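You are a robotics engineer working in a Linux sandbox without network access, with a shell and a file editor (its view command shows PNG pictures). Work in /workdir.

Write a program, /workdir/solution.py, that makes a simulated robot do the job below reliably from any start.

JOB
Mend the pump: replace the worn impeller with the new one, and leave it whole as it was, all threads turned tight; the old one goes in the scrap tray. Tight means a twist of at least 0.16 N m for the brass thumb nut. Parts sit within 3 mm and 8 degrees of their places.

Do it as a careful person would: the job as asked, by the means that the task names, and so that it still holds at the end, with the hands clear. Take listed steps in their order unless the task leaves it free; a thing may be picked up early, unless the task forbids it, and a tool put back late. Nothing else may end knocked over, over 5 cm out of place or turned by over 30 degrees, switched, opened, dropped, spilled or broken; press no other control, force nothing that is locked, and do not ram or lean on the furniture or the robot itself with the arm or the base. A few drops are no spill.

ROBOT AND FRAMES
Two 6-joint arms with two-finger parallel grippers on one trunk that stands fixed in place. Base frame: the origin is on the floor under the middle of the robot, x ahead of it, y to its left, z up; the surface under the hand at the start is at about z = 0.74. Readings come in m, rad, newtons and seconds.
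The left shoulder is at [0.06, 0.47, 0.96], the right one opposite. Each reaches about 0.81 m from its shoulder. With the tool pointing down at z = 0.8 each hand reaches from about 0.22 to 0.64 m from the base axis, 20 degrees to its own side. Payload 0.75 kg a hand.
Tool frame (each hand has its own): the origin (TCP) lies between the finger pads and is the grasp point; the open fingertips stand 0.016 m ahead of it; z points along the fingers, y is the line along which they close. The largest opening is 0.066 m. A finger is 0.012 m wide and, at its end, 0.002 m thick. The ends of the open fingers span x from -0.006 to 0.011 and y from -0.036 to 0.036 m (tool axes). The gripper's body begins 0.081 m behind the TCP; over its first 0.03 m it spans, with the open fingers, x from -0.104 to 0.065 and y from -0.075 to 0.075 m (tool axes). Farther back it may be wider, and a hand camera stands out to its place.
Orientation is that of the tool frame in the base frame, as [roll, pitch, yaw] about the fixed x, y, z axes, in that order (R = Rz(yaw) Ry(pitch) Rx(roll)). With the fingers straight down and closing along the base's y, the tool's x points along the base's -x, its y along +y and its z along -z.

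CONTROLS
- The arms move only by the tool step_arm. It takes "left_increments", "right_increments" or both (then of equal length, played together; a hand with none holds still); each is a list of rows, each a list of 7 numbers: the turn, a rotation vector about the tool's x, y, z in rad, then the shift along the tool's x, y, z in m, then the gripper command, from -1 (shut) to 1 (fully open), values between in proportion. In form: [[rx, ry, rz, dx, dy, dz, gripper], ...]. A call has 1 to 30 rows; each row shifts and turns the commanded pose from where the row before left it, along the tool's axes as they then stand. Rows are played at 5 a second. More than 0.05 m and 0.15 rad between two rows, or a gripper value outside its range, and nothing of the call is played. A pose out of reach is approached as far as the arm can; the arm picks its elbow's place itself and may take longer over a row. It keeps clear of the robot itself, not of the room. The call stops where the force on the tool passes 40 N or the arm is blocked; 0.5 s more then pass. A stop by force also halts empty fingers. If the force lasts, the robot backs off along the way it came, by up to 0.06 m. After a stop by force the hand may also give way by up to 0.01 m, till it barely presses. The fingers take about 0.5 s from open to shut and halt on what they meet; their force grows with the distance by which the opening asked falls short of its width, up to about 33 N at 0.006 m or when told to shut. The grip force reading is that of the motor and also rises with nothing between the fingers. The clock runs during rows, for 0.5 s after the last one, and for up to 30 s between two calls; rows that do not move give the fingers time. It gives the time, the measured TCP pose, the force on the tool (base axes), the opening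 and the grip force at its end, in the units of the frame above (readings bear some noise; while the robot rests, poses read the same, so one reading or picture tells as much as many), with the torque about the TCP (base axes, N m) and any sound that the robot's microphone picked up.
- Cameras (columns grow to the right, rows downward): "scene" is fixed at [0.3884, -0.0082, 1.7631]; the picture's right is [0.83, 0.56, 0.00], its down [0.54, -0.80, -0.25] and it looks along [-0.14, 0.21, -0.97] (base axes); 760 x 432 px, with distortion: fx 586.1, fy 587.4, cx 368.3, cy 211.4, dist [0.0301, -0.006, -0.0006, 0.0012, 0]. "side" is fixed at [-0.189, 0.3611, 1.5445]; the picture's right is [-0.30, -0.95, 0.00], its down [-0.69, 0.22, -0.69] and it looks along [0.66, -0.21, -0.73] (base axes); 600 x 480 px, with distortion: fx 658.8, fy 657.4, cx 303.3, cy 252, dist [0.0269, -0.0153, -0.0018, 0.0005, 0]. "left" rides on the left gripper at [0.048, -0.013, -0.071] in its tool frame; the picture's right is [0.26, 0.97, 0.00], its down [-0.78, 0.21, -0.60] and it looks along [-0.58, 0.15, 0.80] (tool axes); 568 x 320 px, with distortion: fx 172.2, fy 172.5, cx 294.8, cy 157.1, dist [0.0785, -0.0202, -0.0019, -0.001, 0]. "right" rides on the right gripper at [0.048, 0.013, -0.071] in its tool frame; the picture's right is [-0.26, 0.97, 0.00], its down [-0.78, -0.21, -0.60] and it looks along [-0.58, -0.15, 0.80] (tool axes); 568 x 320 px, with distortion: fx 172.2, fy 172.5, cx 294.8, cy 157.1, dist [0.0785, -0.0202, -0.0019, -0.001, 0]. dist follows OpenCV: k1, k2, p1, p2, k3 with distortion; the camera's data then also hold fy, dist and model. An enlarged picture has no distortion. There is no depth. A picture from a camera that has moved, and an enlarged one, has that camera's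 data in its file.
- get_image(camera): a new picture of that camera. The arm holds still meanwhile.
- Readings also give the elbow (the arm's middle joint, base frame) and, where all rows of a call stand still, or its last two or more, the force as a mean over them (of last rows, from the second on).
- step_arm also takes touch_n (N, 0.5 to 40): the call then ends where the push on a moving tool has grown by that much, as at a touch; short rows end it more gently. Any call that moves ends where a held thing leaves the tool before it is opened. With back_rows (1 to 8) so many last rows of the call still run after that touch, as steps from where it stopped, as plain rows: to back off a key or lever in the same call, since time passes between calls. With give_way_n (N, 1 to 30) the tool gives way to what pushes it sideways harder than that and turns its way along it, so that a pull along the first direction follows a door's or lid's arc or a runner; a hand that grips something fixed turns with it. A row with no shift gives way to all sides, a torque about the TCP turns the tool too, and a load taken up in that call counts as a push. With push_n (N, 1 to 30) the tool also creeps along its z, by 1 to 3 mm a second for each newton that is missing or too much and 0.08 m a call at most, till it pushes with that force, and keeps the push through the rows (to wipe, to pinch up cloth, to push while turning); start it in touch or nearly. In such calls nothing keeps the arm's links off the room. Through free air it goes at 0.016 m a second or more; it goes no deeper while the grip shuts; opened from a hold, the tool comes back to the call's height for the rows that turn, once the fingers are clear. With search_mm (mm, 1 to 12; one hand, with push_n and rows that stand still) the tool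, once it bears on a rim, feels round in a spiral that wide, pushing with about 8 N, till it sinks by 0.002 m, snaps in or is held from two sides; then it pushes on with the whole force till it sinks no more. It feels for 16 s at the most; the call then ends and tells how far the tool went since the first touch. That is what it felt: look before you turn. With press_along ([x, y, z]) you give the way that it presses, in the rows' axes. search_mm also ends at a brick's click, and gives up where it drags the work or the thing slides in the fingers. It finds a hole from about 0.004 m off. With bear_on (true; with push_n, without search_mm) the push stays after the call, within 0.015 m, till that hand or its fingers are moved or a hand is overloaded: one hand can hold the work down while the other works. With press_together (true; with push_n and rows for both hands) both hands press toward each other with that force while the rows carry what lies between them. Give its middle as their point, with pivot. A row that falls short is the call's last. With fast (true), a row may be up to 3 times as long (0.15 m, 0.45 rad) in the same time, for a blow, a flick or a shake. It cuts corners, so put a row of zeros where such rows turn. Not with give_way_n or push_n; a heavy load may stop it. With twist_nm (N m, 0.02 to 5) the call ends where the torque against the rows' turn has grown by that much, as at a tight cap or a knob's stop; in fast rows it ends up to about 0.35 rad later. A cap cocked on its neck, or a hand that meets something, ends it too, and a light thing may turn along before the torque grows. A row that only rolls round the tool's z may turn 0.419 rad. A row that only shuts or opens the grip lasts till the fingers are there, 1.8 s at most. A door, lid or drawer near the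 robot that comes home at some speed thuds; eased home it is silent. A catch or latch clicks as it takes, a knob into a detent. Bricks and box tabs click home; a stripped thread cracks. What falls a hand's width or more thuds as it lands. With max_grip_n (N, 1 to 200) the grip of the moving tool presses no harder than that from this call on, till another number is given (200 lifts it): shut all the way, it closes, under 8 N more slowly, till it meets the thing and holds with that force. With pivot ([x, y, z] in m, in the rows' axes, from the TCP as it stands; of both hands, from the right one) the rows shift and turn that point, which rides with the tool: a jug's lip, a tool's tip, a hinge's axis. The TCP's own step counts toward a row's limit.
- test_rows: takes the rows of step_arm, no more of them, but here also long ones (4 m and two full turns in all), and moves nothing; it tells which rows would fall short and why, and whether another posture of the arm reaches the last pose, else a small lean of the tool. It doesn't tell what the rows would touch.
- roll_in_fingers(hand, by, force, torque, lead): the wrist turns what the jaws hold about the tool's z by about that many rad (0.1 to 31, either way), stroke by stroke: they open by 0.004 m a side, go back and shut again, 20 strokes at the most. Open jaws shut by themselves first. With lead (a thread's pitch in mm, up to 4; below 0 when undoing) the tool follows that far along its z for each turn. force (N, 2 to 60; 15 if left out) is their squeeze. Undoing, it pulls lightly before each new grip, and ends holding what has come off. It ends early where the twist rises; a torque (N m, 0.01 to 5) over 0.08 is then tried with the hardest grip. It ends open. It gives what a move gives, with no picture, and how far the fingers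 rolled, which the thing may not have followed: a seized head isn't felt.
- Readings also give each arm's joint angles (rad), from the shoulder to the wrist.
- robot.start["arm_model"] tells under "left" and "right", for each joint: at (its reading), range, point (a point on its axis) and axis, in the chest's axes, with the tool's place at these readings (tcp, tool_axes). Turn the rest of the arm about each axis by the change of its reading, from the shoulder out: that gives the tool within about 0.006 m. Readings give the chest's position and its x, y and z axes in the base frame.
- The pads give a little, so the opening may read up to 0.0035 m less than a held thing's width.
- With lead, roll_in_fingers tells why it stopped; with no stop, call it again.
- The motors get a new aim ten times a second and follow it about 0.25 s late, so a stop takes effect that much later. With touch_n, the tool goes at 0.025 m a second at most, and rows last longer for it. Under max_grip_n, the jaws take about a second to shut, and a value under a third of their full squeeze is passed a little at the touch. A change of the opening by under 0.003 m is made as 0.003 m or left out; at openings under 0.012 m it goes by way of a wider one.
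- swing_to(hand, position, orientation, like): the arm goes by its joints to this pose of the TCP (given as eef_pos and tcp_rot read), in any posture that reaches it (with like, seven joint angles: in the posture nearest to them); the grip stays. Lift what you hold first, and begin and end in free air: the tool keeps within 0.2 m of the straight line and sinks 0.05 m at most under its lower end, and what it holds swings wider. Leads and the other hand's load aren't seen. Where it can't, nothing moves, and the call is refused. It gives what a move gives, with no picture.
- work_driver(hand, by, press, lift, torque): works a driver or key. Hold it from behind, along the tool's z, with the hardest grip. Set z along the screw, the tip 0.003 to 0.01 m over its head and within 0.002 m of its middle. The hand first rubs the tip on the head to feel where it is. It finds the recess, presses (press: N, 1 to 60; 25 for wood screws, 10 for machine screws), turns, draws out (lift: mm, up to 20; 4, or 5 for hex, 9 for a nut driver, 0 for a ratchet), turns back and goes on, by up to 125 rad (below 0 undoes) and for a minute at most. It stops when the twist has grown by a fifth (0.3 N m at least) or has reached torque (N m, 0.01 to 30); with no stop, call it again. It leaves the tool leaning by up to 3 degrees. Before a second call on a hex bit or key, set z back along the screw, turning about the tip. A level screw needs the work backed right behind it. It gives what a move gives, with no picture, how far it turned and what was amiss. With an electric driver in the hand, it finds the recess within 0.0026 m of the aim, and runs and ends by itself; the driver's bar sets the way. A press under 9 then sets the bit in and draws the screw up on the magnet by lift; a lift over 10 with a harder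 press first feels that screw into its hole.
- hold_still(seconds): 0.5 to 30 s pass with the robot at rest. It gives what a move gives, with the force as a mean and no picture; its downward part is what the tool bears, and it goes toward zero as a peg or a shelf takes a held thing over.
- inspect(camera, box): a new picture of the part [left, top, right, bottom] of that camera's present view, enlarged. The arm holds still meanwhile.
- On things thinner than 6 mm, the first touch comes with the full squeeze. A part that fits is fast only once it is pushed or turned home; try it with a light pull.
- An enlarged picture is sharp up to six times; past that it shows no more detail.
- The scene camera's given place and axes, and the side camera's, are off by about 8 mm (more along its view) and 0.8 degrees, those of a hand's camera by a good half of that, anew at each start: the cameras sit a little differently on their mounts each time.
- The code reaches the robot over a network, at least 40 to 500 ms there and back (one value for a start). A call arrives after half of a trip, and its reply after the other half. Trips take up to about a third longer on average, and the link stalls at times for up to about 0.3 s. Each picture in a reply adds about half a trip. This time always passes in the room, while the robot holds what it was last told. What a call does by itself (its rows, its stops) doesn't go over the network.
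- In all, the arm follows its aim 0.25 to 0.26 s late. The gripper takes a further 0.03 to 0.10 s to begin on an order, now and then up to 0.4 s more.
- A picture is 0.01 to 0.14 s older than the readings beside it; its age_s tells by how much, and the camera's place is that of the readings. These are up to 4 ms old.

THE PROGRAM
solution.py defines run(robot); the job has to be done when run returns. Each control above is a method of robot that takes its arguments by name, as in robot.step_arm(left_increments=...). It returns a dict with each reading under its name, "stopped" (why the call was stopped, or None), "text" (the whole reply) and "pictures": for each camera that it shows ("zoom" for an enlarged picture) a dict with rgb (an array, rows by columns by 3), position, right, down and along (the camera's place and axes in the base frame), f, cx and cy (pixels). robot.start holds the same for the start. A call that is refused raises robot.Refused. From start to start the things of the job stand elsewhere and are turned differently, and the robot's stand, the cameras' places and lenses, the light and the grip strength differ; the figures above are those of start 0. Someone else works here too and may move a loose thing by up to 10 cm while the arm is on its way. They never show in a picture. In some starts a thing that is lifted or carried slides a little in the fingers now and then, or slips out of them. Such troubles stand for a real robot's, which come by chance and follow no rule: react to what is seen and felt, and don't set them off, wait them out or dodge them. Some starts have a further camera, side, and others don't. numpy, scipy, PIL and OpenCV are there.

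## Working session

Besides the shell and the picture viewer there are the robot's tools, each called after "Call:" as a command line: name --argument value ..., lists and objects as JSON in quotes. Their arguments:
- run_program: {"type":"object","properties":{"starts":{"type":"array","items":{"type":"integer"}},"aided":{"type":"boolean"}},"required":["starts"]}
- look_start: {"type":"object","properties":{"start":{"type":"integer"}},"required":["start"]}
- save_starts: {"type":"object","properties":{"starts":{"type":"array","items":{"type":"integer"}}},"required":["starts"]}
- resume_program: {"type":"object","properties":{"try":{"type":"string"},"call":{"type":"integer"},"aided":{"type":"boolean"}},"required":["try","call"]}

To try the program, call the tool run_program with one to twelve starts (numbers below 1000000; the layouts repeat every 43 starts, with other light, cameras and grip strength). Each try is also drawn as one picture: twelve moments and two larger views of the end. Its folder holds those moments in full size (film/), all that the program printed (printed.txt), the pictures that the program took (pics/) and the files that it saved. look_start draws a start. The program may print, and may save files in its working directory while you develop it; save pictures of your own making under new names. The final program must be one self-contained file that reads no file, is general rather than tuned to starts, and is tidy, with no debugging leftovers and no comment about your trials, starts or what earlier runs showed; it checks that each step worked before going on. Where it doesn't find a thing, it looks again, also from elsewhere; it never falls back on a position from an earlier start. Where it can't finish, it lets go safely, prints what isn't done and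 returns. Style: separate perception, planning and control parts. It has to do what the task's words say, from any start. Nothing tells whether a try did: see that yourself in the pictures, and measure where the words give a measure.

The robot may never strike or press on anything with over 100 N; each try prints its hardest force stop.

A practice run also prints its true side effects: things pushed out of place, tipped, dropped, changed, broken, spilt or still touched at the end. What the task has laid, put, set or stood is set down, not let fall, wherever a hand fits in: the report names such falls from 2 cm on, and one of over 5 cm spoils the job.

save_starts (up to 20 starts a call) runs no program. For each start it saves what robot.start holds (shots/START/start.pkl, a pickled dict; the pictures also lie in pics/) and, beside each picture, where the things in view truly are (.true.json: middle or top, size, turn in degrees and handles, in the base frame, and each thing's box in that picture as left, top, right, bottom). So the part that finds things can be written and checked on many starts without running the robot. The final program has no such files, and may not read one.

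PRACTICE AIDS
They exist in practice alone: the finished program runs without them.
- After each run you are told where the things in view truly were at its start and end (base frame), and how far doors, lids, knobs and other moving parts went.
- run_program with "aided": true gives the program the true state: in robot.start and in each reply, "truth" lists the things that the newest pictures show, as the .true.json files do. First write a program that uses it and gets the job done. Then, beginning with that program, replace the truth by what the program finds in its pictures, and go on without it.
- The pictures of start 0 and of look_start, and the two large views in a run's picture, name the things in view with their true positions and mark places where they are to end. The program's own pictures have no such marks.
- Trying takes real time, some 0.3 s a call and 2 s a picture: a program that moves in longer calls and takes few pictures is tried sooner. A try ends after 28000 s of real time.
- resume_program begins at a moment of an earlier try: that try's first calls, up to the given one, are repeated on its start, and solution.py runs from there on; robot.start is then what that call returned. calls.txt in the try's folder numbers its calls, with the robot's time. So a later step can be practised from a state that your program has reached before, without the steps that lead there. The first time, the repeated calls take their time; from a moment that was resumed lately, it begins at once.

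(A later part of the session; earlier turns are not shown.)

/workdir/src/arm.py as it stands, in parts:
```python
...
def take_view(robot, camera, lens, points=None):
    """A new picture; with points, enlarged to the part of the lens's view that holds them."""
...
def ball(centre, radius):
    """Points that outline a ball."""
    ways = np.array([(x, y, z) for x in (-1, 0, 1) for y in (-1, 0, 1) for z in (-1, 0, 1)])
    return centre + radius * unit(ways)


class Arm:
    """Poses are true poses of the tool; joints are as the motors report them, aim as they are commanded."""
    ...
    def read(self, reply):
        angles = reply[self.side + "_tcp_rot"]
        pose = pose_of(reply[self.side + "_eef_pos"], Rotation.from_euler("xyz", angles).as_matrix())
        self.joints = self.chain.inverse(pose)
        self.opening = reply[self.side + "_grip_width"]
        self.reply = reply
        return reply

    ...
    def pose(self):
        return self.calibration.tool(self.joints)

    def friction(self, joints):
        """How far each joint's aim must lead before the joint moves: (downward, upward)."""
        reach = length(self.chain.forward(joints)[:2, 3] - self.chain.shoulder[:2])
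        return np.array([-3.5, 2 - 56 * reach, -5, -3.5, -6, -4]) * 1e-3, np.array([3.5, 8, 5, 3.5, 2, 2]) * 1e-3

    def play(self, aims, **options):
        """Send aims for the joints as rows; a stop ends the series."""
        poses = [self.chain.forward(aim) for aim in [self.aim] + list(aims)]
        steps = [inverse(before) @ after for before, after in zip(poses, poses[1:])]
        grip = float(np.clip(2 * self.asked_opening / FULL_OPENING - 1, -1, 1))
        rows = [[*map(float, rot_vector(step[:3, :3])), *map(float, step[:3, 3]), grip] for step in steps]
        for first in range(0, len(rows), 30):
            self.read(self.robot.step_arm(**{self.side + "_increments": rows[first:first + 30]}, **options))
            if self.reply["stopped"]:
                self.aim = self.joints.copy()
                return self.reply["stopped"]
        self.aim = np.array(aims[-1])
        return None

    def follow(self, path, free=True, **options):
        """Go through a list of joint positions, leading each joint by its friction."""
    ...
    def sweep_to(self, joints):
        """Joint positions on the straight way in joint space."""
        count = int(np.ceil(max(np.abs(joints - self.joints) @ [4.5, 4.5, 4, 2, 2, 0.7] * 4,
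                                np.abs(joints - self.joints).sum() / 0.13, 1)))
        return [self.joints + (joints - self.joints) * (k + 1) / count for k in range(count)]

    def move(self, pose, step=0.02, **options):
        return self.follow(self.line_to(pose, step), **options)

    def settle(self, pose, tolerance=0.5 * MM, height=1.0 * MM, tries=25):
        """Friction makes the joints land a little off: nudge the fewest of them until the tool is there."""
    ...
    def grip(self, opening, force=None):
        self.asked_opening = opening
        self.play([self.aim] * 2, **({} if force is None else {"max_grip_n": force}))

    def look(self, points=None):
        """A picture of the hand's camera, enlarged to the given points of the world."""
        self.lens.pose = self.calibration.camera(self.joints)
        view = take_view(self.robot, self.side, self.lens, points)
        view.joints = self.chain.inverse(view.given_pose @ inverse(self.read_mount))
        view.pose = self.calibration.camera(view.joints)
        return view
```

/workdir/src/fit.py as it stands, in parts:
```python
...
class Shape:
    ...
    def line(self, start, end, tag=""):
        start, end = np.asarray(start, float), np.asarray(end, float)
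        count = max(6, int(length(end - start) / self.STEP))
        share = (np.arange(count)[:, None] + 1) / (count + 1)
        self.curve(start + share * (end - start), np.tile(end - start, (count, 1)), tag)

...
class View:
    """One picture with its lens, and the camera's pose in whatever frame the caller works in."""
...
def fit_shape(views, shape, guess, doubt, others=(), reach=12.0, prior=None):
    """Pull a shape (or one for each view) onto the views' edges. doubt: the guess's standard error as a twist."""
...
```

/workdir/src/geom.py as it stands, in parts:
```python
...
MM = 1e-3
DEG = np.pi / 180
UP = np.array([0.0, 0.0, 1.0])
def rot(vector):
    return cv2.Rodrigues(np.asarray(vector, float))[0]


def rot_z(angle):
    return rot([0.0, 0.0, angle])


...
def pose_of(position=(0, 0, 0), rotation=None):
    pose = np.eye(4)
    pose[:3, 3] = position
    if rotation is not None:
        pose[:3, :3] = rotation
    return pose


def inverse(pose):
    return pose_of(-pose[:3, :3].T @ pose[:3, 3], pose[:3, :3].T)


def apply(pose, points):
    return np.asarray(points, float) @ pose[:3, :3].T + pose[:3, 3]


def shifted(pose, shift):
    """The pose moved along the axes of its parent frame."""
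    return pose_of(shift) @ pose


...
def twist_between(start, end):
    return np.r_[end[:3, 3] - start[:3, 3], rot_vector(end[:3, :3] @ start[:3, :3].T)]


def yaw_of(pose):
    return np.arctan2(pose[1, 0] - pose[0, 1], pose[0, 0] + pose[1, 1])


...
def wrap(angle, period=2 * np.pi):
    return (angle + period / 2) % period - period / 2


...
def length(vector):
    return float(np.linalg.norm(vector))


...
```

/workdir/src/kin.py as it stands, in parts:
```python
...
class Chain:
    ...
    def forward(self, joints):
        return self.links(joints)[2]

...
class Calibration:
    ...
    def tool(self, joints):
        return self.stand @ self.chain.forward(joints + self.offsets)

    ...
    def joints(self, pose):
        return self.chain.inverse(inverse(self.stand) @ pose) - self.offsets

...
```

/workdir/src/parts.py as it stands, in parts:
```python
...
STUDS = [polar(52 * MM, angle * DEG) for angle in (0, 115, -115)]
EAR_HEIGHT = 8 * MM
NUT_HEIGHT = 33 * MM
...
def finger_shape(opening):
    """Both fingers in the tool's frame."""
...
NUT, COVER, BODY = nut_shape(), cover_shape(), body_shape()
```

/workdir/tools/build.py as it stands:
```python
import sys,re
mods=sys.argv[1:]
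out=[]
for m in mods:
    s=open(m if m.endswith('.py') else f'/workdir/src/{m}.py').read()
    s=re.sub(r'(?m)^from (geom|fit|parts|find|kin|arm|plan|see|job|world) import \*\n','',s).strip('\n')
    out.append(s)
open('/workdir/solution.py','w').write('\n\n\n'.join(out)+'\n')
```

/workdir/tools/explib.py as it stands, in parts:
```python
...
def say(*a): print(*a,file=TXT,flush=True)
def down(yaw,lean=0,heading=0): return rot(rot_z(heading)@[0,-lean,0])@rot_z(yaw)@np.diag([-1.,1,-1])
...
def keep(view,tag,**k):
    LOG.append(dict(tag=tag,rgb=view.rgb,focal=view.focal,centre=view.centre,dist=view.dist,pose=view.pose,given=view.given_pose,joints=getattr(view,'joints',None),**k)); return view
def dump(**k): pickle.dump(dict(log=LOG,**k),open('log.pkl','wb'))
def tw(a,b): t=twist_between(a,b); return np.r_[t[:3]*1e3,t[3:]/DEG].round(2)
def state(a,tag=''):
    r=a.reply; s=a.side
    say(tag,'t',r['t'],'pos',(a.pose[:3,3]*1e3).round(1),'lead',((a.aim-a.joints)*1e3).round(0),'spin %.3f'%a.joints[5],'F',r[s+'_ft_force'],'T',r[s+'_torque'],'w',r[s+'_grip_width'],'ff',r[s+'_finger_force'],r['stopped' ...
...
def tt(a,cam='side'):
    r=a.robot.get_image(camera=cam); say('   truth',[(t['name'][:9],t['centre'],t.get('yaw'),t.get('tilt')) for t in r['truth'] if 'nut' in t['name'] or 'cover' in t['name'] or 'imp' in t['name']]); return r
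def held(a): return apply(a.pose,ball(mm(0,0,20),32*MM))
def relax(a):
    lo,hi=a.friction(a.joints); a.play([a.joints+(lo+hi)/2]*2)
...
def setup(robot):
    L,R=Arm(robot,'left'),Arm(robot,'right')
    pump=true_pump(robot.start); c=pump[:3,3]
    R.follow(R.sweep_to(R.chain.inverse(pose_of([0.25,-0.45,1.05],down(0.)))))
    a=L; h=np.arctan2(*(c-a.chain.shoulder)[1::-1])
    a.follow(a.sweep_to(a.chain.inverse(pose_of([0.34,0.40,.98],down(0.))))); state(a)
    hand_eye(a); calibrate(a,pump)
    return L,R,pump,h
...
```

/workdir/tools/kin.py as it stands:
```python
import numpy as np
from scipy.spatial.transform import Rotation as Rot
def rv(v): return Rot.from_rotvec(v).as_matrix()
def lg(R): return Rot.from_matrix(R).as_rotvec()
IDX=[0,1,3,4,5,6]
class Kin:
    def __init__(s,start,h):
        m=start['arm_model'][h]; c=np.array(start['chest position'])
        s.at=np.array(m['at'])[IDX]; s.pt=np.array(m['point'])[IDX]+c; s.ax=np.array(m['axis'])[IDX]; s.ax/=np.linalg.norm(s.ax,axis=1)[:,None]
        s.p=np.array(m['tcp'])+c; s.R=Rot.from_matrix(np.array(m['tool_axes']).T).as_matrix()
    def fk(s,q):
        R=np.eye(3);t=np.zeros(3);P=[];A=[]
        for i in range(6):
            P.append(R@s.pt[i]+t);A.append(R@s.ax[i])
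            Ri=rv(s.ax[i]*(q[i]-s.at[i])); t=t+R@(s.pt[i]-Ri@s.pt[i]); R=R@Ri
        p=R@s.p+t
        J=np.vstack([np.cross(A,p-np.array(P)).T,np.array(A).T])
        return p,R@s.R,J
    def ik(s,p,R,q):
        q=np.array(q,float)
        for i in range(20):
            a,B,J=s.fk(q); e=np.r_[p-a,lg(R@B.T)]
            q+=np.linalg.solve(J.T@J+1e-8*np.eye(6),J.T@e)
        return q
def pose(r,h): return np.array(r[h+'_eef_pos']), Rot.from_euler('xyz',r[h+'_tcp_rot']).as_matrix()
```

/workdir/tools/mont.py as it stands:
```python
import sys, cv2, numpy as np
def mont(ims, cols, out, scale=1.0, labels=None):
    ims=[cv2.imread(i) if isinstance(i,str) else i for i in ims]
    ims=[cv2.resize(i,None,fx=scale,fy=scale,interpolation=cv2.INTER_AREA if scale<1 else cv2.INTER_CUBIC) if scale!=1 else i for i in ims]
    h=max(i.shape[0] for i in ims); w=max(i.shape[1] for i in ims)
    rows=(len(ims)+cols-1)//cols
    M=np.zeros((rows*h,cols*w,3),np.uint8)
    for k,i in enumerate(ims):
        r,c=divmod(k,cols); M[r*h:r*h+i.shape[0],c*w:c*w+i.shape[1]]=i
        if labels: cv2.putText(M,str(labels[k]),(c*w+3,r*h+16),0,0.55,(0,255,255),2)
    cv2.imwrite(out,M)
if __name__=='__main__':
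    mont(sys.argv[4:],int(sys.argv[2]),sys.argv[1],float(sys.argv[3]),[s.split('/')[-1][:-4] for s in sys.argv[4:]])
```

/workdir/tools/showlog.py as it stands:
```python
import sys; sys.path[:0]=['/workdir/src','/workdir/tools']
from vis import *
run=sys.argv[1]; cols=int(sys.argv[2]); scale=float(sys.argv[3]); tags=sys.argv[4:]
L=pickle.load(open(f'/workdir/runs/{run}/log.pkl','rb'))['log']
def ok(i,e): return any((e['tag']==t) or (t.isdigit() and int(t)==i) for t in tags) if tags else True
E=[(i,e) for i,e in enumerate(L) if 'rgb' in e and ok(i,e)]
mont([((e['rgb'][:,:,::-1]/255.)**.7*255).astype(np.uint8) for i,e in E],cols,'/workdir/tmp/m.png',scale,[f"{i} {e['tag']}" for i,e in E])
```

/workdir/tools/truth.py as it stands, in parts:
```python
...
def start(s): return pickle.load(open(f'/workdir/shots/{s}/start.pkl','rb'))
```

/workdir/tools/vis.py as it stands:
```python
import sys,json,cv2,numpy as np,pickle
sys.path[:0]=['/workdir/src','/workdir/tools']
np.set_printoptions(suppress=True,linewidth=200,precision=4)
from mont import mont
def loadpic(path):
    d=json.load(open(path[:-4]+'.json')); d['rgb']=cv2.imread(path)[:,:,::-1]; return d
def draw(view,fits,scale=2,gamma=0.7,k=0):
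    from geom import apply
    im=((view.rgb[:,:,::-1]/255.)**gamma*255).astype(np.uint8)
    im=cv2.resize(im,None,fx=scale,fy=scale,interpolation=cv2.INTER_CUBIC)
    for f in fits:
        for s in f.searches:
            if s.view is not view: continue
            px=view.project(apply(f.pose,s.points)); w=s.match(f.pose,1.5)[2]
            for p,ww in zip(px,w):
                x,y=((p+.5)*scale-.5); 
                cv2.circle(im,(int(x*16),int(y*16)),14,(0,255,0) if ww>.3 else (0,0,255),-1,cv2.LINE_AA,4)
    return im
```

```bash
cd /workdir && grep -n "stop" runs/012_start7/calls.txt | head; sed -n 168,182p runs/012_start7/calls.txt | cut -c1-200
cat >> tools/explib.py <<'E'
def about(T,centre,angle,rise=0): return pose_of(centre+[0,0,rise])@pose_of(rotation=rot_z(angle))@pose_of(-centre)@T
def arc(a,T,centre,angle,rise=0,free=True):
    n=int(np.ceil(abs(angle)/.135)); return a.follow([a.calibration.joints(about(T,centre,angle*(i+1)/n,rise*(i+1)/n)) for i in range(n)],free=free)
def grasp_pose(p,yaw,lean=0): return pose_of(p,down(yaw,lean,yaw))@pose_of([-3.6*MM,0,-15.8*MM+abs(np.tan(lean))*4.7*MM])
def head(a,p): return np.arctan2(*(p-a.chain.shoulder)[1::-1])
def go(a,T): 
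    st=a.follow(a.sweep_to(a.calibration.joints(T)))
    if st: say('STOP',st)
def come_down(a,T,tol=.6*MM):
    a.move(shifted(T,[0,0,.02])); a.settle(shifted(T,[0,0,.02]),1*MM,2*MM); a.move(T,.005); ok=a.settle(T,tol); relax(a); return ok
def unscrew(a,top,pump):
    h=head(a,top); y=h+2.75; y+=wrap(yaw_of(pump)+22.5*DEG-y,45*DEG); 
    if y>h+2.95: y-=45*DEG
    S=315*DEG
    if y-S<h-2.95: S-=45*DEG
    T=grasp_pose(top-[0,0,11*MM],y-S); go(a,shifted(T,[0,0,.06])); a.grip(.032); come_down(a,T); turned=0
    for i in range(12):
        a.grip(0,60); w=a.opening; rise=S/2/np.pi*1.25*MM*(turned<34); st=arc(a,a.pose,top,S,rise,False); turned+=S; state(a,'turned %.1f w0 %.1f'%(turned/2/np.pi,w*1e3))
        if turned>5*2*np.pi:
            z=a.pose[2,3]; a.move(shifted(a.pose,[0,0,.010]),.005,free=False); state(a,'pull')
            if a.pose[2,3]>z+.004: break
        relax(a); a.grip(.032); T=shifted(T,[0,0,rise]); arc(a,about(T,top,S),top,-S); a.settle(T,.8*MM); relax(a)
    a.move(shifted(a.pose,[0,0,.012]),.005); a.move(shifted(a.pose,[0,0,.05])); state(a,'lifted')
def inhand(a,shape,guess,tag,r=32*MM,c=(0,0,0.02)):
    v=a.look(ball(apply(a.pose@guess,c),r)); T=a.calibration.tool(v.joints)
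    f=fit_shape([v],shape,T@guess,[3*MM]*3+[5*DEG,5*DEG,5*DEG],[(finger_shape(a.opening),T,1*MM)],reach=16)
    keep(v,tag,fit=f.pose,tool=T,w=a.opening); say('inhand',round(f.support,2),f.count,tw(T@guess,f.pose),np.sqrt(np.diag(np.linalg.inv(f.information)))*[1e3,1e3,1e3,57,57,57]); return inverse(T)@f.pose
def set_down(a,G,p):
    """G: part in tool"""
    h=head(a,p); R=down(h); R=rot(np.cross(R@G[:3,2],UP))@R; T=pose_of(p-R@G[:3,3],R)
    go(a,pose_of([*T[:2,3],.98],R)); a.move(shifted(T,[0,0,.02])); a.settle(shifted(T,[0,0,.004]),2*MM); state(a,'above %.1f'%(T[2,3]*1e3))
    for i in range(4):
        a.move(shifted(a.pose,[0,0,-.003]),free=False); state(a,'down')
    relax(a); a.grip(a.opening+.014); keep(a.look(held(a)),'released'); a.move(shifted(a.pose,[0,0,.03]),.01); a.move(pose_of([*T[:2,3],.98],R))
E
cat > tmp/e6.py <<'E'
def run(robot):
    L,R,pump,h=setup(robot); a=L
    side=View(robot.start['pictures']['side'])
    for k,spot in enumerate(((.27,.28),(.27,.34),(.27,.40))):
        top=apply(pump,STUDS[k]+[0,0,EAR_HEIGHT+NUT_HEIGHT]); say('== nut',k)
        unscrew(a,top,pump)
        G=inhand(a,NUT,pose_of([3.6*MM,0,(15.8+22)*MM],np.diag([-1.,1,-1])),'nutinhand'); tt(a)
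        set_down(a,G,np.array([*spot,.74])); tt(a)
    c=pump[:3,3]
    T=grasp_pose(c+[0,0,.040],h); go(a,shifted(T,[0,0,.07])); a.grip(.050); keep(a.look(ball(c,.08)),'nonuts',tool=a.pose); come_down(a,T); G=inverse(a.pose)@pump
    a.grip(0,60); state(a,'cover'); 
    for i in range(3): a.move(shifted(a.pose,[0,0,.012]),.005); state(a,'lift'); 
    G=inhand(a,COVER,G,'coverinhand',.075,(0,0,.01)); tt(a); keep(take_view(robot,'side',side,ball(c+[0,0,.02],.09)),'side')
    a.move(shifted(a.pose,[0,0,.06])); keep(take_view(robot,'side',side,ball(c+[0,0,.04],.09)),'side')
    set_down(a,G,np.array([.40,.42,.74])); tt(a); a.grip(.066)
    for yaw,up,lean in ((0,.07,0),(1.5,.07,0),(2.8,.07,0),(-1.5,.07,0),(0,.075,.4),(0,.1,-.2)):
        go(a,pose_of(c+[0,0,up]-rot_z(h+yaw)@[.02,0,0],down(h+yaw,lean,h+yaw))); keep(a.look(ball(c,.07)),'open',tool=a.pose,w=a.opening); keep(a.look(ball(c+[0,0,.018],.032)),'old',tool=a.pose,w=a.opening)
    dump(cal=a.calibration.values,mount=a.calibration.first_mount)
E
python tools/build.py geom fit parts find kin arm tools/explib.py tmp/e6.py
```

```text
168 219.4 s step_arm
169 220.7 s step_arm
170 221.9 s step_arm
171 222.0 s inspect
172 223.4 s step_arm
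173 224.6 s step_arm
174 225.9 s step_arm
175 226.0 s inspect
176 227.3 s step_arm
177 228.6 s step_arm
178 229.9 s step_arm
179 230.0 s inspect
180 231.3 s step_arm
181 232.6 s step_arm
182 233.8 s step_arm
```

Call:
run_program --starts '[7]' --aided true

```text
start 7: the program crashed; ended at 352 s after 161 calls; force stops 0; side effects: none; picture: runs/013_start7/film.png
truly, at the start (base frame, m): new impeller middle [0.43, 0.262, 0.754], turned -102.0 degrees; black pump cover middle [0.374, 0.1, 0.872], turned -90.0 degrees; brass thumb nut middle [0.431, 0.1, 0.868], turned -90.0 degrees; brass thumb nut middle [0.357, 0.147, 0.868], turned -90.0 degrees; brass thumb nut middle [0.357, 0.053, 0.868], turned -90.0 degrees; worn impeller middle [0.379, 0.1, 0.861], turned -90.0 degrees; pump scrap top [0.389, -0.2, 0.744], turned -90.0 degrees; scrap tray middle [0.389, -0.2, 0.757], turned -90.0 degrees
truly, at the end (base frame, m): new impeller middle [0.43, 0.262, 0.754], turned -102.0 degrees; black pump cover middle [0.374, 0.1, 0.872], turned -90.0 degrees; brass thumb nut middle [0.269, 0.278, 0.756], turned 161.0 degrees; brass thumb nut middle [0.357, 0.147, 0.87], turned -179.0 degrees; brass thumb nut middle [0.357, 0.053, 0.868], turned -90.0 degrees; worn impeller middle [0.379, 0.1, 0.861], turned -90.0 degrees; pump scrap top [0.389, -0.2, 0.744], turned -90.0 degrees; spa pump leaflet middle [0.664, 0.044, 0.873], turned -87.0 degrees; scrap tray middle [0.389, -0.2, 0.757], turned -90.0 degrees
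Traceback (most recent call last):
  File "solution.py", line 816, in run
    unscrew(a,top,pump)
    ~~~~~~~^^^^^^^^^^^^
  File "solution.py", line 796, in unscrew
    relax(a); a.grip(.032); T=shifted(T,[0,0,rise]); arc(a,about(T,top,S),top,-S); a.settle(T,.8*MM); relax(a)
                                                     ~~~^^^^^^^^^^^^^^^^^^^^^^^^^
  File "solution.py", line 777, in arc
    n=int(np.ceil(abs(angle)/.135)); return a.follow([a.calibration.joints(about(T,centre,angle*(i+1)/n,rise*(i+1)/n)) for i in range(n)],free=free)
                                            ~~~~~~~~^^^^^^^^^^^^^^^^^^^^^^^^^^^^^^^^^^^^^^^^^^^^^^^^^^^^^^^^^^^^^^^^^^^^^^^^^^^^^^^^^^^^^^^^^^^^^^^^
  File "solution.py", line 650, in follow
    stopped = self.play(aims + aims[-1:], **options)
  File "solution.py", line 632, in play
    self.read(self.robot.step_arm(**{self.side + "_increments": rows[first:first + 30]}, **options))
              ~~~~~~~~~~~~~~~~~~~^^^^^^^^^^^^^^^^^^^^^^^^^^^^^^^^^^^^^^^^^^^^^^^^^^^^^^^^^^^^^^^^^^
Refused: row 1 steps farther than a row can; nothing moved
```

```bash
cd /workdir && tail -n +10 runs/013_start7/log.txt | cut -c1-330;  python tools/showlog.py 013_start7 3 1 nutinhand released nonuts coverinhand side
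```

```text
== nut 0
turned 0.9 w0 21.3 t 102.4 pos [429.9 104.9 890.6] lead [  4. -22.  -5.  -1.   3.   9.] spin 2.746 F [14.2, -13.2, 0.7] T [0.15, 0.15, 0.01] w 0.0213 ff 33.0 
turned 1.8 w0 21.4 t 131.9 pos [430.1 104.5 890.6] lead [  3. -28.   5.   2.  -8.   3.] spin 2.751 F [6.5, -6.2, 0.3] T [-0.03, -0.04, -0.09] w 0.0213 ff 32.8 
turned 2.6 w0 21.3 t 157.1 pos [430.2 104.4 892.6] lead [  4. -30.   8.  -1.  -9.   4.] spin 2.759 F [12.0, -10.3, -2.9] T [-0.08, 0.08, -0.04] w 0.0213 ff 33.0 
turned 3.5 w0 21.4 t 186.7 pos [430.4 104.1 895.1] lead [  4. -26.   3.  -0.  -4.   3.] spin 2.758 F [9.8, -8.5, 0.1] T [-0.04, 0.14, -0.07] w 0.0214 ff 32.5 
turned 4.4 w0 21.4 t 212.0 pos [430.3 104.1 895. ] lead [  3. -27.   3.   2.  -5.  -1.] spin 2.754 F [9.5, -8.1, -0.8] T [-0.12, -0.03, -0.09] w 0.0214 ff 33.1 
turned 5.2 w0 21.4 t 237.1 pos [430.3 104.4 896.1] lead [  3. -26.   0.  10.  -2.   1.] spin 2.758 F [6.3, -4.1, -6.4] T [-0.01, -0.28, -0.11] w 0.0213 ff 33.2 
pull t 238.6 pos [429.4 105.  900.1] lead [  3. -38.  -7.   8.   2.   2.] spin 2.757 F [-5.1, 9.6, -20.6] T [-0.26, -0.39, -0.11] w 0.0214 ff 33.0 
turned 6.1 w0 21.3 t 266.9 pos [430.4 104.  897.5] lead [  3. -31.  10.   8. -10.   1.] spin 2.758 F [8.4, -5.5, -2.4] T [0.0, -0.18, -0.11] w 0.0213 ff 32.7 
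pull t 268.3 pos [428.7 101.5 905.5] lead [ -0. -34.  -7.   3.   8.  -0.] spin 2.759 F [-0.2, 0.3, -7.0] T [-0.15, -0.3, -0.08] w 0.0213 ff 33.4 
lifted t 271.2 pos [427.7 101.2 968.4] lead [ -2. -27.  -5.   4.   2.  -4.] spin 2.763 F [0.0, -0.1, -8.4] T [-0.28, -0.19, 0.0] w 0.0213 ff 33.1 
inhand 0.62 121 [ 1.03 -1.94 -2.15 -0.58 -1.15  0.  ] [0.1977 0.2014 0.3603 0.353  0.3672 4.9735]
   truth [('new impel', [0.43, 0.262, 0.754], -102.0, 0), ('black pum', [0.374, 0.1, 0.872], -90.0, 0), ('brass thu', [0.429, 0.097, 0.946], -45.0, 0), ('brass thu', [0.357, 0.147, 0.868], -90.0, 0), ('brass thu', [0.357, 0.053, 0.868], -90.0, 0), ('worn impe', [0.379, 0.1, 0.861], -90.0, 0)]
above 780.0 t 287.0 pos [273.2 276.1 783.5] lead [-3.  6.  5.  4. -6. -4.] spin 0.053 F [-0.6, 0.0, 5.3] T [0.27, 0.17, -0.01] w 0.0213 ff 32.5 
down t 288.1 pos [274.  276.  780.9] lead [-1.  9.  5. -6. -4.  5.] spin 0.051 F [0.4, -1.9, 6.0] T [0.27, 0.22, 0.01] w 0.0213 ff 32.6 
down t 289.1 pos [273.9 276.2 779.5] lead [ -1.  15.   5.  -6. -11.   6.] spin 0.050 F [-2.7, 2.2, 15.5] T [0.38, 0.43, 0.08] w 0.0213 ff 33.5 
down t 290.2 pos [275.2 275.4 779.2] lead [  0.  24.   6.  -5. -14.   7.] spin 0.049 F [-1.6, 1.7, 23.8] T [0.46, 0.45, 0.08] w 0.0213 ff 33.3 
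down t 291.2 pos [277.  273.8 778.4] lead [ 0. 32.  5. -3. -7.  4.] spin 0.053 F [-1.3, 0.5, 26.7] T [0.38, 0.51, 0.07] w 0.0214 ff 33.2 
   truth [('new impel', [0.43, 0.262, 0.754], -102.0, 0), ('black pum', [0.374, 0.1, 0.872], -90.0, 0), ('brass thu', [0.269, 0.278, 0.756], 161.0, 0), ('brass thu', [0.357, 0.147, 0.868], -90.0, 0), ('brass thu', [0.357, 0.053, 0.868], -90.0, 0), ('worn impe', [0.379, 0.1, 0.861], -90.0, 0)]
== nut 1
turned 0.9 w0 21.6 t 323.3 pos [356.7 151.  890.7] lead [  5. -19.  -3.   4.   3.   3.] spin 2.802 F [4.5, -5.4, -2.5] T [-0.02, -0.45, -0.09] w 0.0216 ff 32.9 
turned 1.8 w0 21.4 t 349.6 pos [356.7 151.7 892.3] lead [  6. -24.   5.   5.  -8.  -3.] spin 2.809 F [9.9, -7.6, 0.0] T [0.45, 0.28, -0.05] w 0.0213 ff 33.0 Traceback (most recent call last):
  File "/workdir/tools/showlog.py", line 4, in <module>
    L=pickle.load(open(f'/workdir/runs/{run}/log.pkl','rb'))['log']
                  ~~~~^^^^^^^^^^^^^^^^^^^^^^^^^^^^^^^^^^^^^
FileNotFoundError: [Errno 2] No such file or directory: '/workdir/runs/013_start7/log.pkl'
```

View /workdir/tmp/m.png

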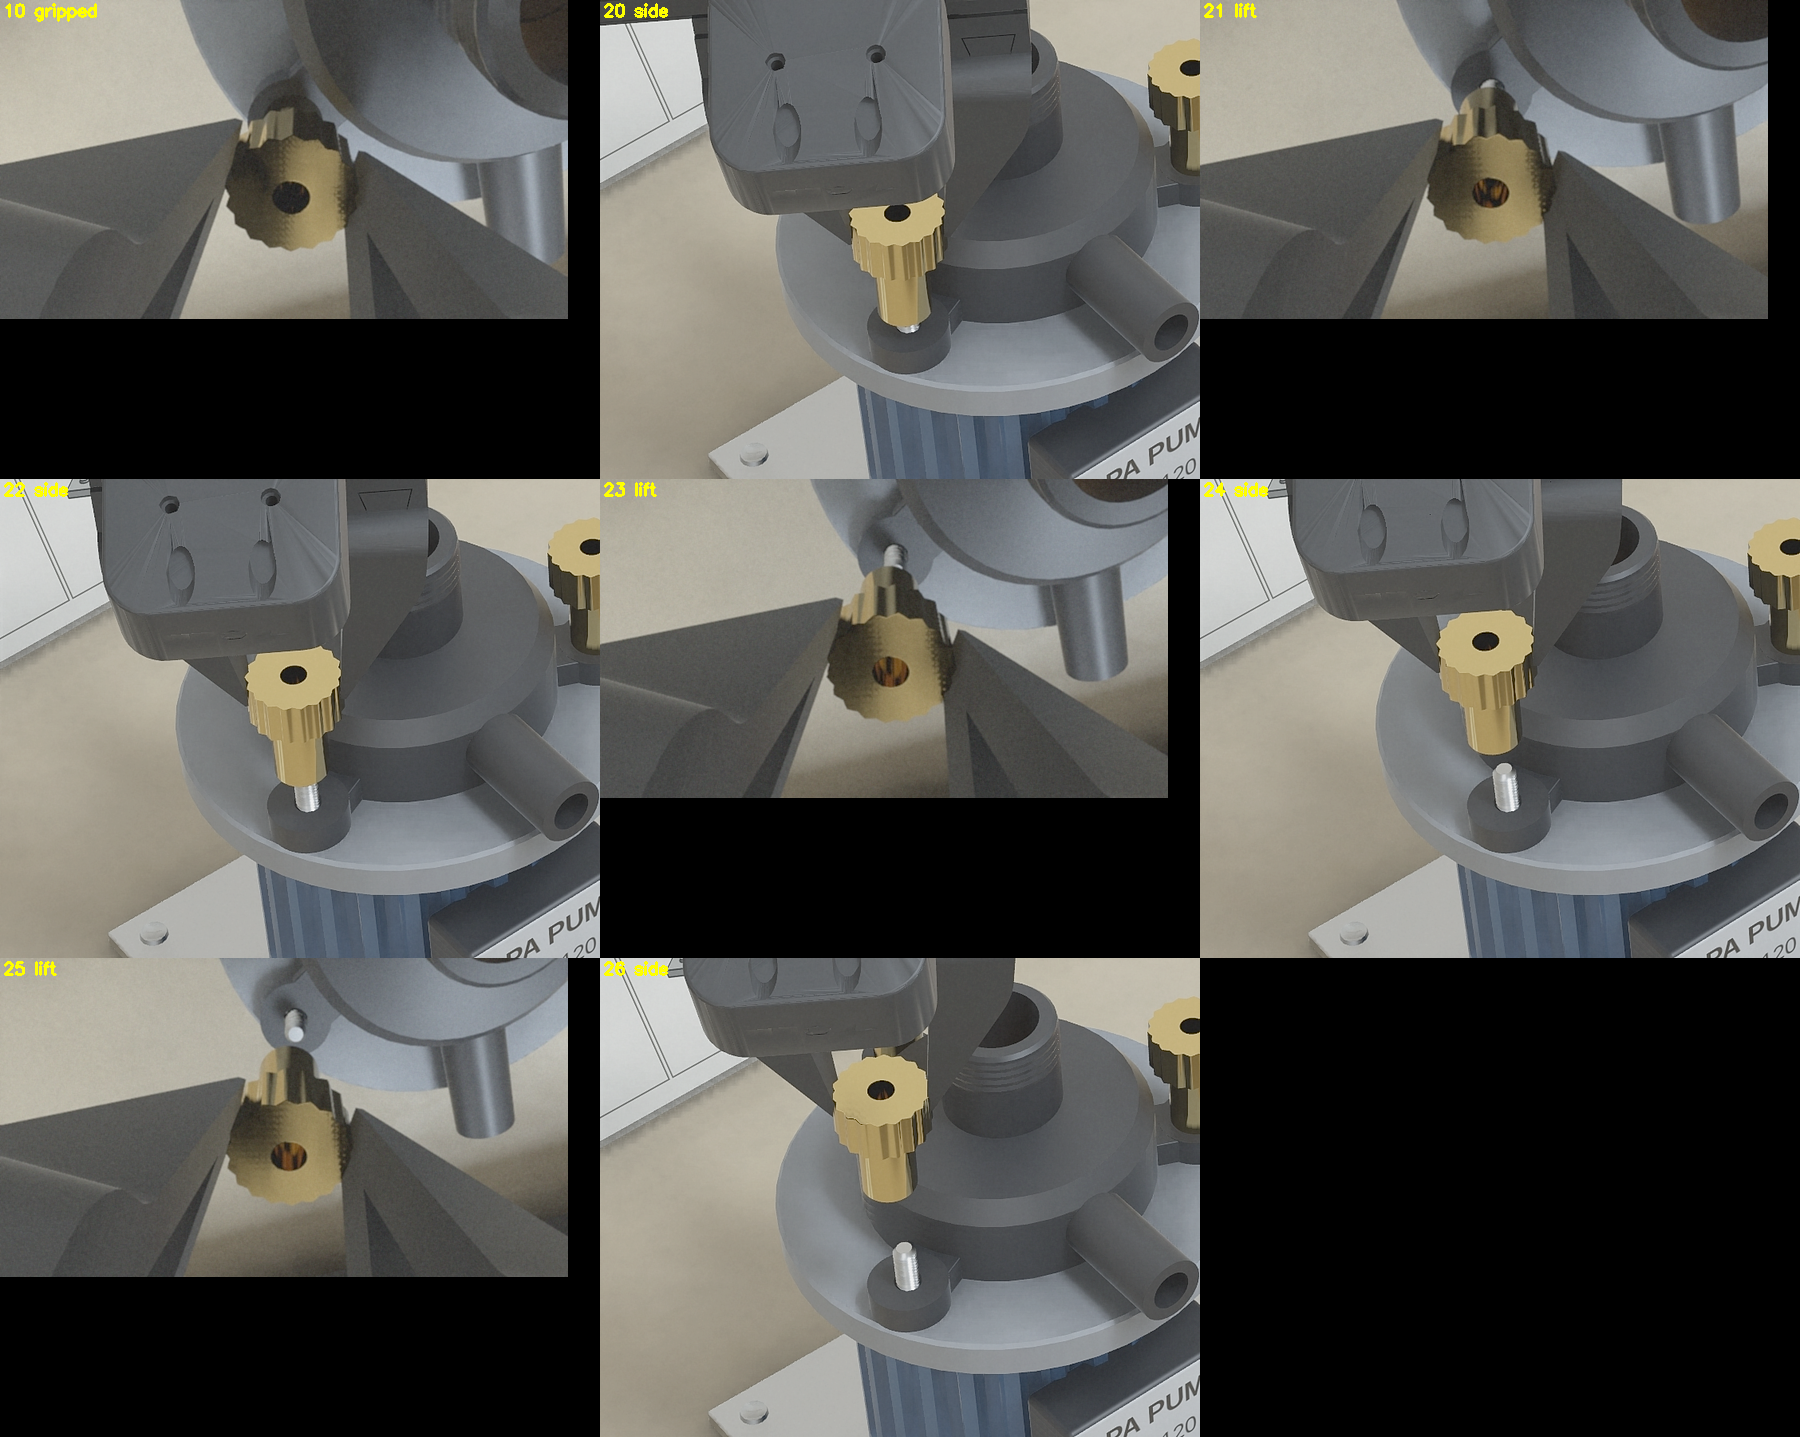

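```bash
cd /workdir && python - <<'E'
s=open('src/arm.py').read()
old=s[s.index('        poses = [self.chain.forward(aim) for aim in [self.aim]'):s.index('        grip = float(')]
new='''        steps = []
        for before, after in zip([self.aim] + list(aims), aims):
            twist = twist_between(self.chain.forward(before), self.chain.forward(after))
            count = int(max(length(twist[:3]) / 0.045, length(twist[3:]) / 0.145)) + 1
            poses = [self.chain.forward(before + (after - before) * k / count) for k in range(count + 1)]
            steps += [inverse(first) @ second for first, second in zip(poses, poses[1:])]
'''
s=s.replace(old,new)
open('src/arm.py','w').write(s)
E
cat > tmp/e7.py <<'E'
def run(robot):
    rng=np.random.default_rng(0); D=[]
    L,R=Arm(robot,'left'),Arm(robot,'right')
    R.play(R.sweep_to(R.chain.inverse(pose_of([0.25,-0.45,1.05],down(0.)))))
    for a,p,lean in ((L,(.33,.5,.88),0),(L,(.48,.52,.90),0),(L,(.3,-.02,1.0),0),(R,(.5,-.6,.9),0),(R,(.62,-.7,.9),.35)):
        if a is R and lean==0: L.play(L.sweep_to(L.chain.inverse(pose_of([0.25,0.45,1.05],down(0.)))))
        p=np.array(p); h=head(a,p); a.play(a.sweep_to(a.chain.inverse(pose_of([*p[:2],1.02],down(h,lean,h))))); q0=a.chain.inverse(pose_of(p,down(h,lean,h))); a.play(a.sweep_to(q0))
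        for i in range(70):
            lo,hi=a.friction(a.joints); s=np.sign(rng.normal(size=6)*.015+(q0-a.joints))
            mode=i%2
            d=s*rng.uniform(0,.016 if mode else .035,6)
            aim=a.joints+d+np.where(s>0,hi,lo); n=1 if mode or i%4 else 4
            b=(a.aim.copy(),a.joints.copy())
            a.play([a.aim+(aim-a.aim)*(k+1)/n for k in range(n)]); q1=a.joints.copy(); r1=a.reply
            if i%3==0: a.play([a.aim]*3)
            D.append(dict(side=a.side,p=p,n=n,aim0=b[0],q0=b[1],aim=aim,q1=q1,q2=a.joints.copy(),wait=i%3==0,F=r1[a.side+'_ft_force'],st=r1['stopped']))
    pickle.dump(D,open('d.pkl','wb'))
E
python tools/build.py geom fit parts find kin arm tools/explib.py tmp/e7.py
```

```text
(no output)
```

Call:
run_program --starts '[7,14]' --aided true

```text
start 7: the program ran to its end; ended at 597 s after 488 calls; force stops 0; side effects: none; picture: runs/014_start7/film.png
truly, at the start (base frame, m): new impeller middle [0.43, 0.262, 0.754], turned -102.0 degrees; black pump cover middle [0.374, 0.1, 0.872], turned -90.0 degrees; brass thumb nut middle [0.431, 0.1, 0.868], turned -90.0 degrees; brass thumb nut middle [0.357, 0.147, 0.868], turned -90.0 degrees; brass thumb nut middle [0.357, 0.053, 0.868], turned -90.0 degrees; worn impeller middle [0.379, 0.1, 0.861], turned -90.0 degrees; pump scrap top [0.389, -0.2, 0.744], turned -90.0 degrees; scrap tray middle [0.389, -0.2, 0.757], turned -90.0 degrees
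truly, at the end (base frame, m): new impeller middle [0.43, 0.262, 0.754], turned -102.0 degrees; black pump cover middle [0.374, 0.1, 0.872], turned -90.0 degrees; brass thumb nut middle [0.431, 0.1, 0.868], turned -90.0 degrees; brass thumb nut middle [0.357, 0.147, 0.868], turned -90.0 degrees; brass thumb nut middle [0.357, 0.053, 0.868], turned -90.0 degrees; worn impeller middle [0.379, 0.1, 0.861], turned -90.0 degrees; pump scrap top [0.389, -0.2, 0.744], turned -90.0 degrees

start 14: the program ran to its end; ended at 731 s after 489 calls; force stops 0; side effects: none; picture: runs/014_start14/film.png
truly, at the start (base frame, m): new impeller middle [0.437, 0.325, 0.754], turned -66.0 degrees; black pump cover middle [0.424, 0.05, 0.872], turned -90.0 degrees; brass thumb nut middle [0.481, 0.05, 0.868], turned -90.0 degrees; brass thumb nut middle [0.407, 0.097, 0.868], turned -90.0 degrees; brass thumb nut middle [0.407, 0.003, 0.868], turned -90.0 degrees; worn impeller middle [0.429, 0.05, 0.861], turned -90.0 degrees; pump scrap top [0.439, -0.25, 0.744], turned -90.0 degrees; scrap tray middle [0.439, -0.25, 0.757], turned -90.0 degrees
truly, at the end (base frame, m): new impeller middle [0.437, 0.325, 0.754], turned -66.0 degrees; black pump cover middle [0.424, 0.05, 0.872], turned -90.0 degrees; brass thumb nut middle [0.481, 0.05, 0.868], turned -90.0 degrees; brass thumb nut middle [0.407, 0.097, 0.868], turned -90.0 degrees; brass thumb nut middle [0.407, 0.003, 0.868], turned -90.0 degrees; worn impeller middle [0.429, 0.05, 0.861], turned -90.0 degrees; pump scrap top [0.439, -0.25, 0.744], turned -90.0 degrees
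```

```bash
cd /workdir && cat > tools/plot.py <<'E'
import cv2,numpy as np
COL=[(200,0,0),(0,150,0),(0,0,220),(0,150,200),(160,0,160),(90,90,90)]
def scatter(series,xr,yr,title='',size=(380,280),grid=10):
    W,H=size; im=np.full((H,W,3),255,np.uint8)
    X=lambda x:int((x-xr[0])/(xr[1]-xr[0])*W); Y=lambda y:int(H-(y-yr[0])/(yr[1]-yr[0])*H)
    for g in np.arange(np.ceil(xr[0]/grid)*grid,xr[1],grid): cv2.line(im,(X(g),0),(X(g),H),(0,0,0) if abs(g)<1e-9 else (225,225,225))
    for g in np.arange(np.ceil(yr[0]/grid)*grid,yr[1],grid): cv2.line(im,(0,Y(g)),(W,Y(g)),(0,0,0) if abs(g)<1e-9 else (225,225,225))
    for k,(x,y) in enumerate(series):
        for a,b in zip(x,y): cv2.circle(im,(X(a),Y(b)),2,COL[k%6],-1)
    cv2.rectangle(im,(0,0),(W-1,H-1),(0,0,0)); cv2.putText(im,title,(4,14),0,.45,(0,0,0),1); return im
E
python - <<'E'
import sys; sys.path[:0]=['/workdir/src','/workdir/tools']
from vis import *
from plot import *
ims=[]
for run in ('014_start7','014_start14'):
    D=pickle.load(open(f'/workdir/runs/{run}/d.pkl','rb')); print([d['st'] for d in D if d['st']])
    for j in range(6):
        S=[]
        for k in range(5):
            E=D[70*k:70*k+70]
            S.append(([1e3*(d['aim']-d['q0'])[j] for d in E],[1e3*(d['aim']-d['q1'])[j] for d in E]))
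        ims.append(scatter(S,(-70,50) if j==1 else (-42,42),(-50,25) if j==1 else (-20,20),f'{run} j{j} slack vs aim-q0',(440,330)))
        print(j,'creep rms',np.std([1e3*(d['q2']-d['q1'])[j] for d in D if d['wait']]).round(2))
mont(ims,4,'tmp/m.png')
E
```

```text
[]
0 creep rms 1.07
1 creep rms 1.71
2 creep rms 2.57
3 creep rms 1.45
4 creep rms 2.55
5 creep rms 1.5
[]
0 creep rms 1.29
1 creep rms 2.14
2 creep rms 3.04
3 creep rms 1.36
4 creep rms 2.59
5 creep rms 1.69
```

View /workdir/tmp/m.png

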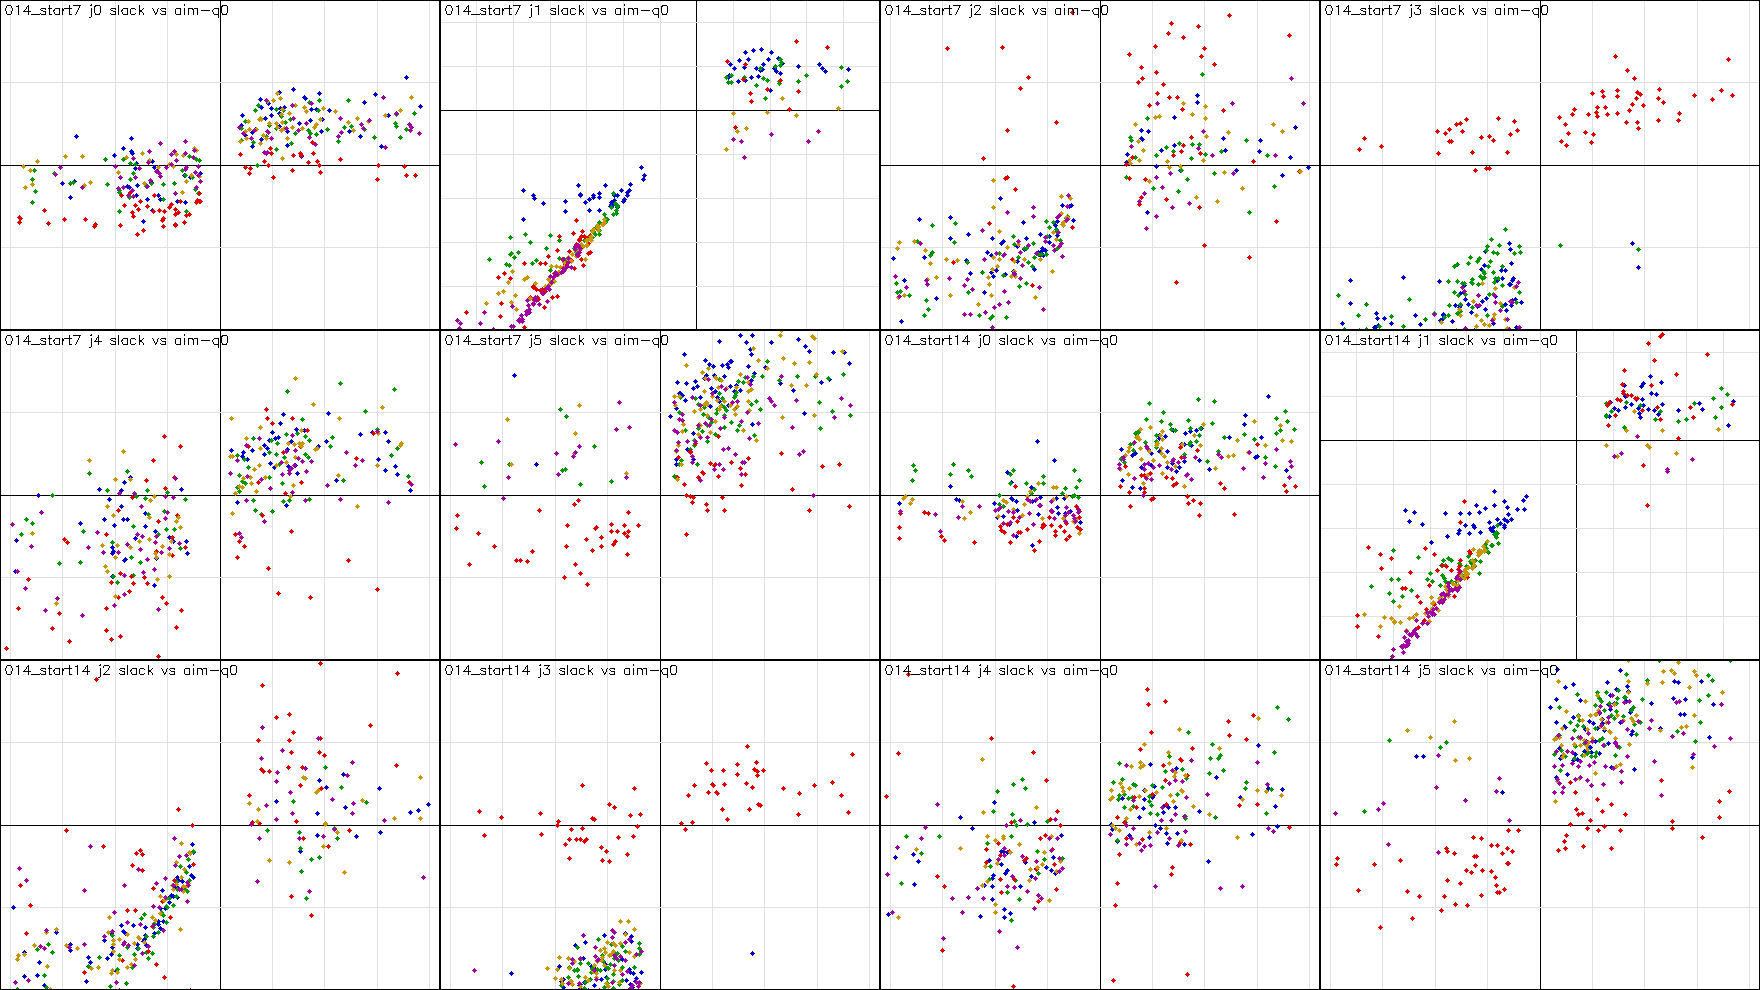

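```bash
cd /workdir && python - <<'E'
import sys; sys.path[:0]=['/workdir/src','/workdir/tools']
from vis import *
from plot import *
np.set_printoptions(precision=1)
ims=[]
for run in ('014_start7','014_start14'):
    D=pickle.load(open(f'/workdir/runs/{run}/d.pkl','rb'))
    for k in range(5):
        E=D[70*k:70*k+70]
        sl=np.array([d['aim']-d['q1'] for d in E])*1e3; mv=np.array([d['q1']-d['q0'] for d in E])*1e3
        print(k,'q',E[0]['q0'].round(2).tolist(),'first slack',(E[0]['aim0']-E[0]['q0'])*1e3)
        print('    up  ',np.array([sl[mv[:,j]>3,j].mean() for j in range(6)]),np.array([sl[mv[:,j]>3,j].std() for j in range(6)]))
        print('    down',np.array([sl[mv[:,j]<-3,j].mean() for j in range(6)]),np.array([sl[mv[:,j]<-3,j].std() for j in range(6)]))
    for j in range(6):
        ims.append(scatter([([1e3*(d['q1']-d['q0'])[j] for d in D[70*k:70*k+70] if d['wait']],[1e3*(d['q2']-d['q1'])[j] for d in D[70*k:70*k+70] if d['wait']]) for k in range(5)],(-45,45),(-12,12),f'j{j} creep vs move',(300,240)))
mont(ims,6,'tmp/m.png')
E
```

```text
0 q [-0.11, -0.09, 2.31, 0.02, 0.92, -0.01] first slack [  1.9   5.1   5.9 -17.1  -9.   11.3]
    up   [  5.8   9.3   2.1 -15.4   4.7  15.1] [2.2 2.  3.  2.9 2.7 3.2]
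    down [ -1.5 -20.3 -11.  -19.3  -3.5  14.5] [2.6 2.  3.2 2.8 3.7 3.8]
1 q [-0.12, 0.31, 1.69, 0.02, 1.14, -0.02] first slack [  5.8   7.3  -2.3 -19.4  -0.2  15.9]
    up   [  4.6   7.5   0.9 -14.1   4.3  10.9] [1.7 2.2 3.3 2.8 4.  3.1]
    down [ -1.6 -31.7 -12.2 -17.8  -3.7   6.3] [1.8 3.9 3.4 2.9 3.8 4.1]
2 q [1.12, 0.83, 0.55, -0.01, 1.81, -0.0] first slack [ -0.2 -44.6  12.3   5.8  -4.7   1.4]
    up   [ 0.1 -9.8  3.7  7.3 -5.3  1.5] [ 1.1 21.8  9.7  2.1  9.2  2.6]
    down [ -5.9 -37.7  12.5   3.   -8.1  -5.3] [ 1.3  7.8 13.1  1.8  7.5  2.5]
3 q [-0.29, 0.43, 1.51, 0.03, 1.21, -0.01] first slack [  5.1  -2.3   5.4 -27.3  -8.3  14.4]
    up   [  5.2  -5.7   0.6 -20.7   4.3  13.5] [ 1.5 10.5  5.4  2.7  3.2  3.8]
    down [ -0.4 -40.5 -11.5 -26.2  -3.8  10.6] [1.6 2.9 3.5 1.4 5.  3.8]
4 q [-0.39, 0.73, 1.04, 0.03, 1.03, -0.01] first slack [  4.1 -14.    2.4 -30.4 -10.3   5.3]
    up   [  4.3  -7.1  -1.7 -21.6   2.2   7.4] [1.7 1.9 7.  3.4 3.1 3.7]
    down [ -0.6 -49.1 -12.6 -27.1  -6.2   7.2] [1.8 2.4 3.9 2.5 4.3 3.6]
0 q [-0.12, -0.09, 2.31, 0.02, 0.92, -0.01] first slack [  5.6  10.4   3.2 -19.6 -10.7  12.5]
    up   [  5.5   8.3   1.9 -19.    1.6  14.2] [2.4 2.6 2.7 2.4 3.  4.6]
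    down [ -0.8 -18.  -15.1 -23.3  -5.3  13.5] [2.5 2.8 2.4 2.6 3.4 4.6]
1 q [-0.13, 0.32, 1.68, 0.02, 1.15, -0.01] first slack [  9.    2.    5.5 -24.8  -9.7  14.1]
    up   [  7.4   4.5  -0.9 -17.9   5.1  14.2] [1.9 9.6 4.2 1.9 3.8 3.5]
    down [  1.4 -30.7 -19.6 -22.4  -1.8  11.7] [1.4 3.1 5.3 1.3 4.7 3.2]
2 q [1.12, 0.82, 0.53, 0.0, 1.82, 0.0] first slack [ -0.5 -42.4  22.8  -1.8 -13.5  -4.7]
    up   [ 1.1  3.3 -2.6  4.4 -1.3  0.3] [ 2.2 14.7 14.2  2.5 10.6  2.2]
    down [ -3.8 -29.8   7.3  -0.5  -0.1  -5.4] [ 1.5  6.7 20.5  2.2  9.5  3.1]
3 q [-0.3, 0.44, 1.5, 0.03, 1.21, -0.02] first slack [  9.   -8.4  12.8 -28.4  -9.8  18.6]
    up   [  5.3   0.2   0.2 -17.3   3.6  13.6] [2.  3.1 4.6 2.9 3.8 4.2]
    down [ -1.  -39.3 -14.6 -22.9  -3.7  11.9] [1.3 4.4 4.4 2.6 4.  3.1]
4 q [-0.39, 0.75, 1.04, 0.03, 1.03, -0.01] first slack [  2.8 -29.8   3.5 -25.2  -4.8  10.1]
    up   [  3.5  -4.    1.  -18.8   0.4   9.4] [1.3 2.6 5.  3.  4.  3.2]
    down [ -2.2 -53.3  -9.9 -23.2  -5.2   4.5] [1.1 2.  6.6 2.3 4.1 4.2]
```

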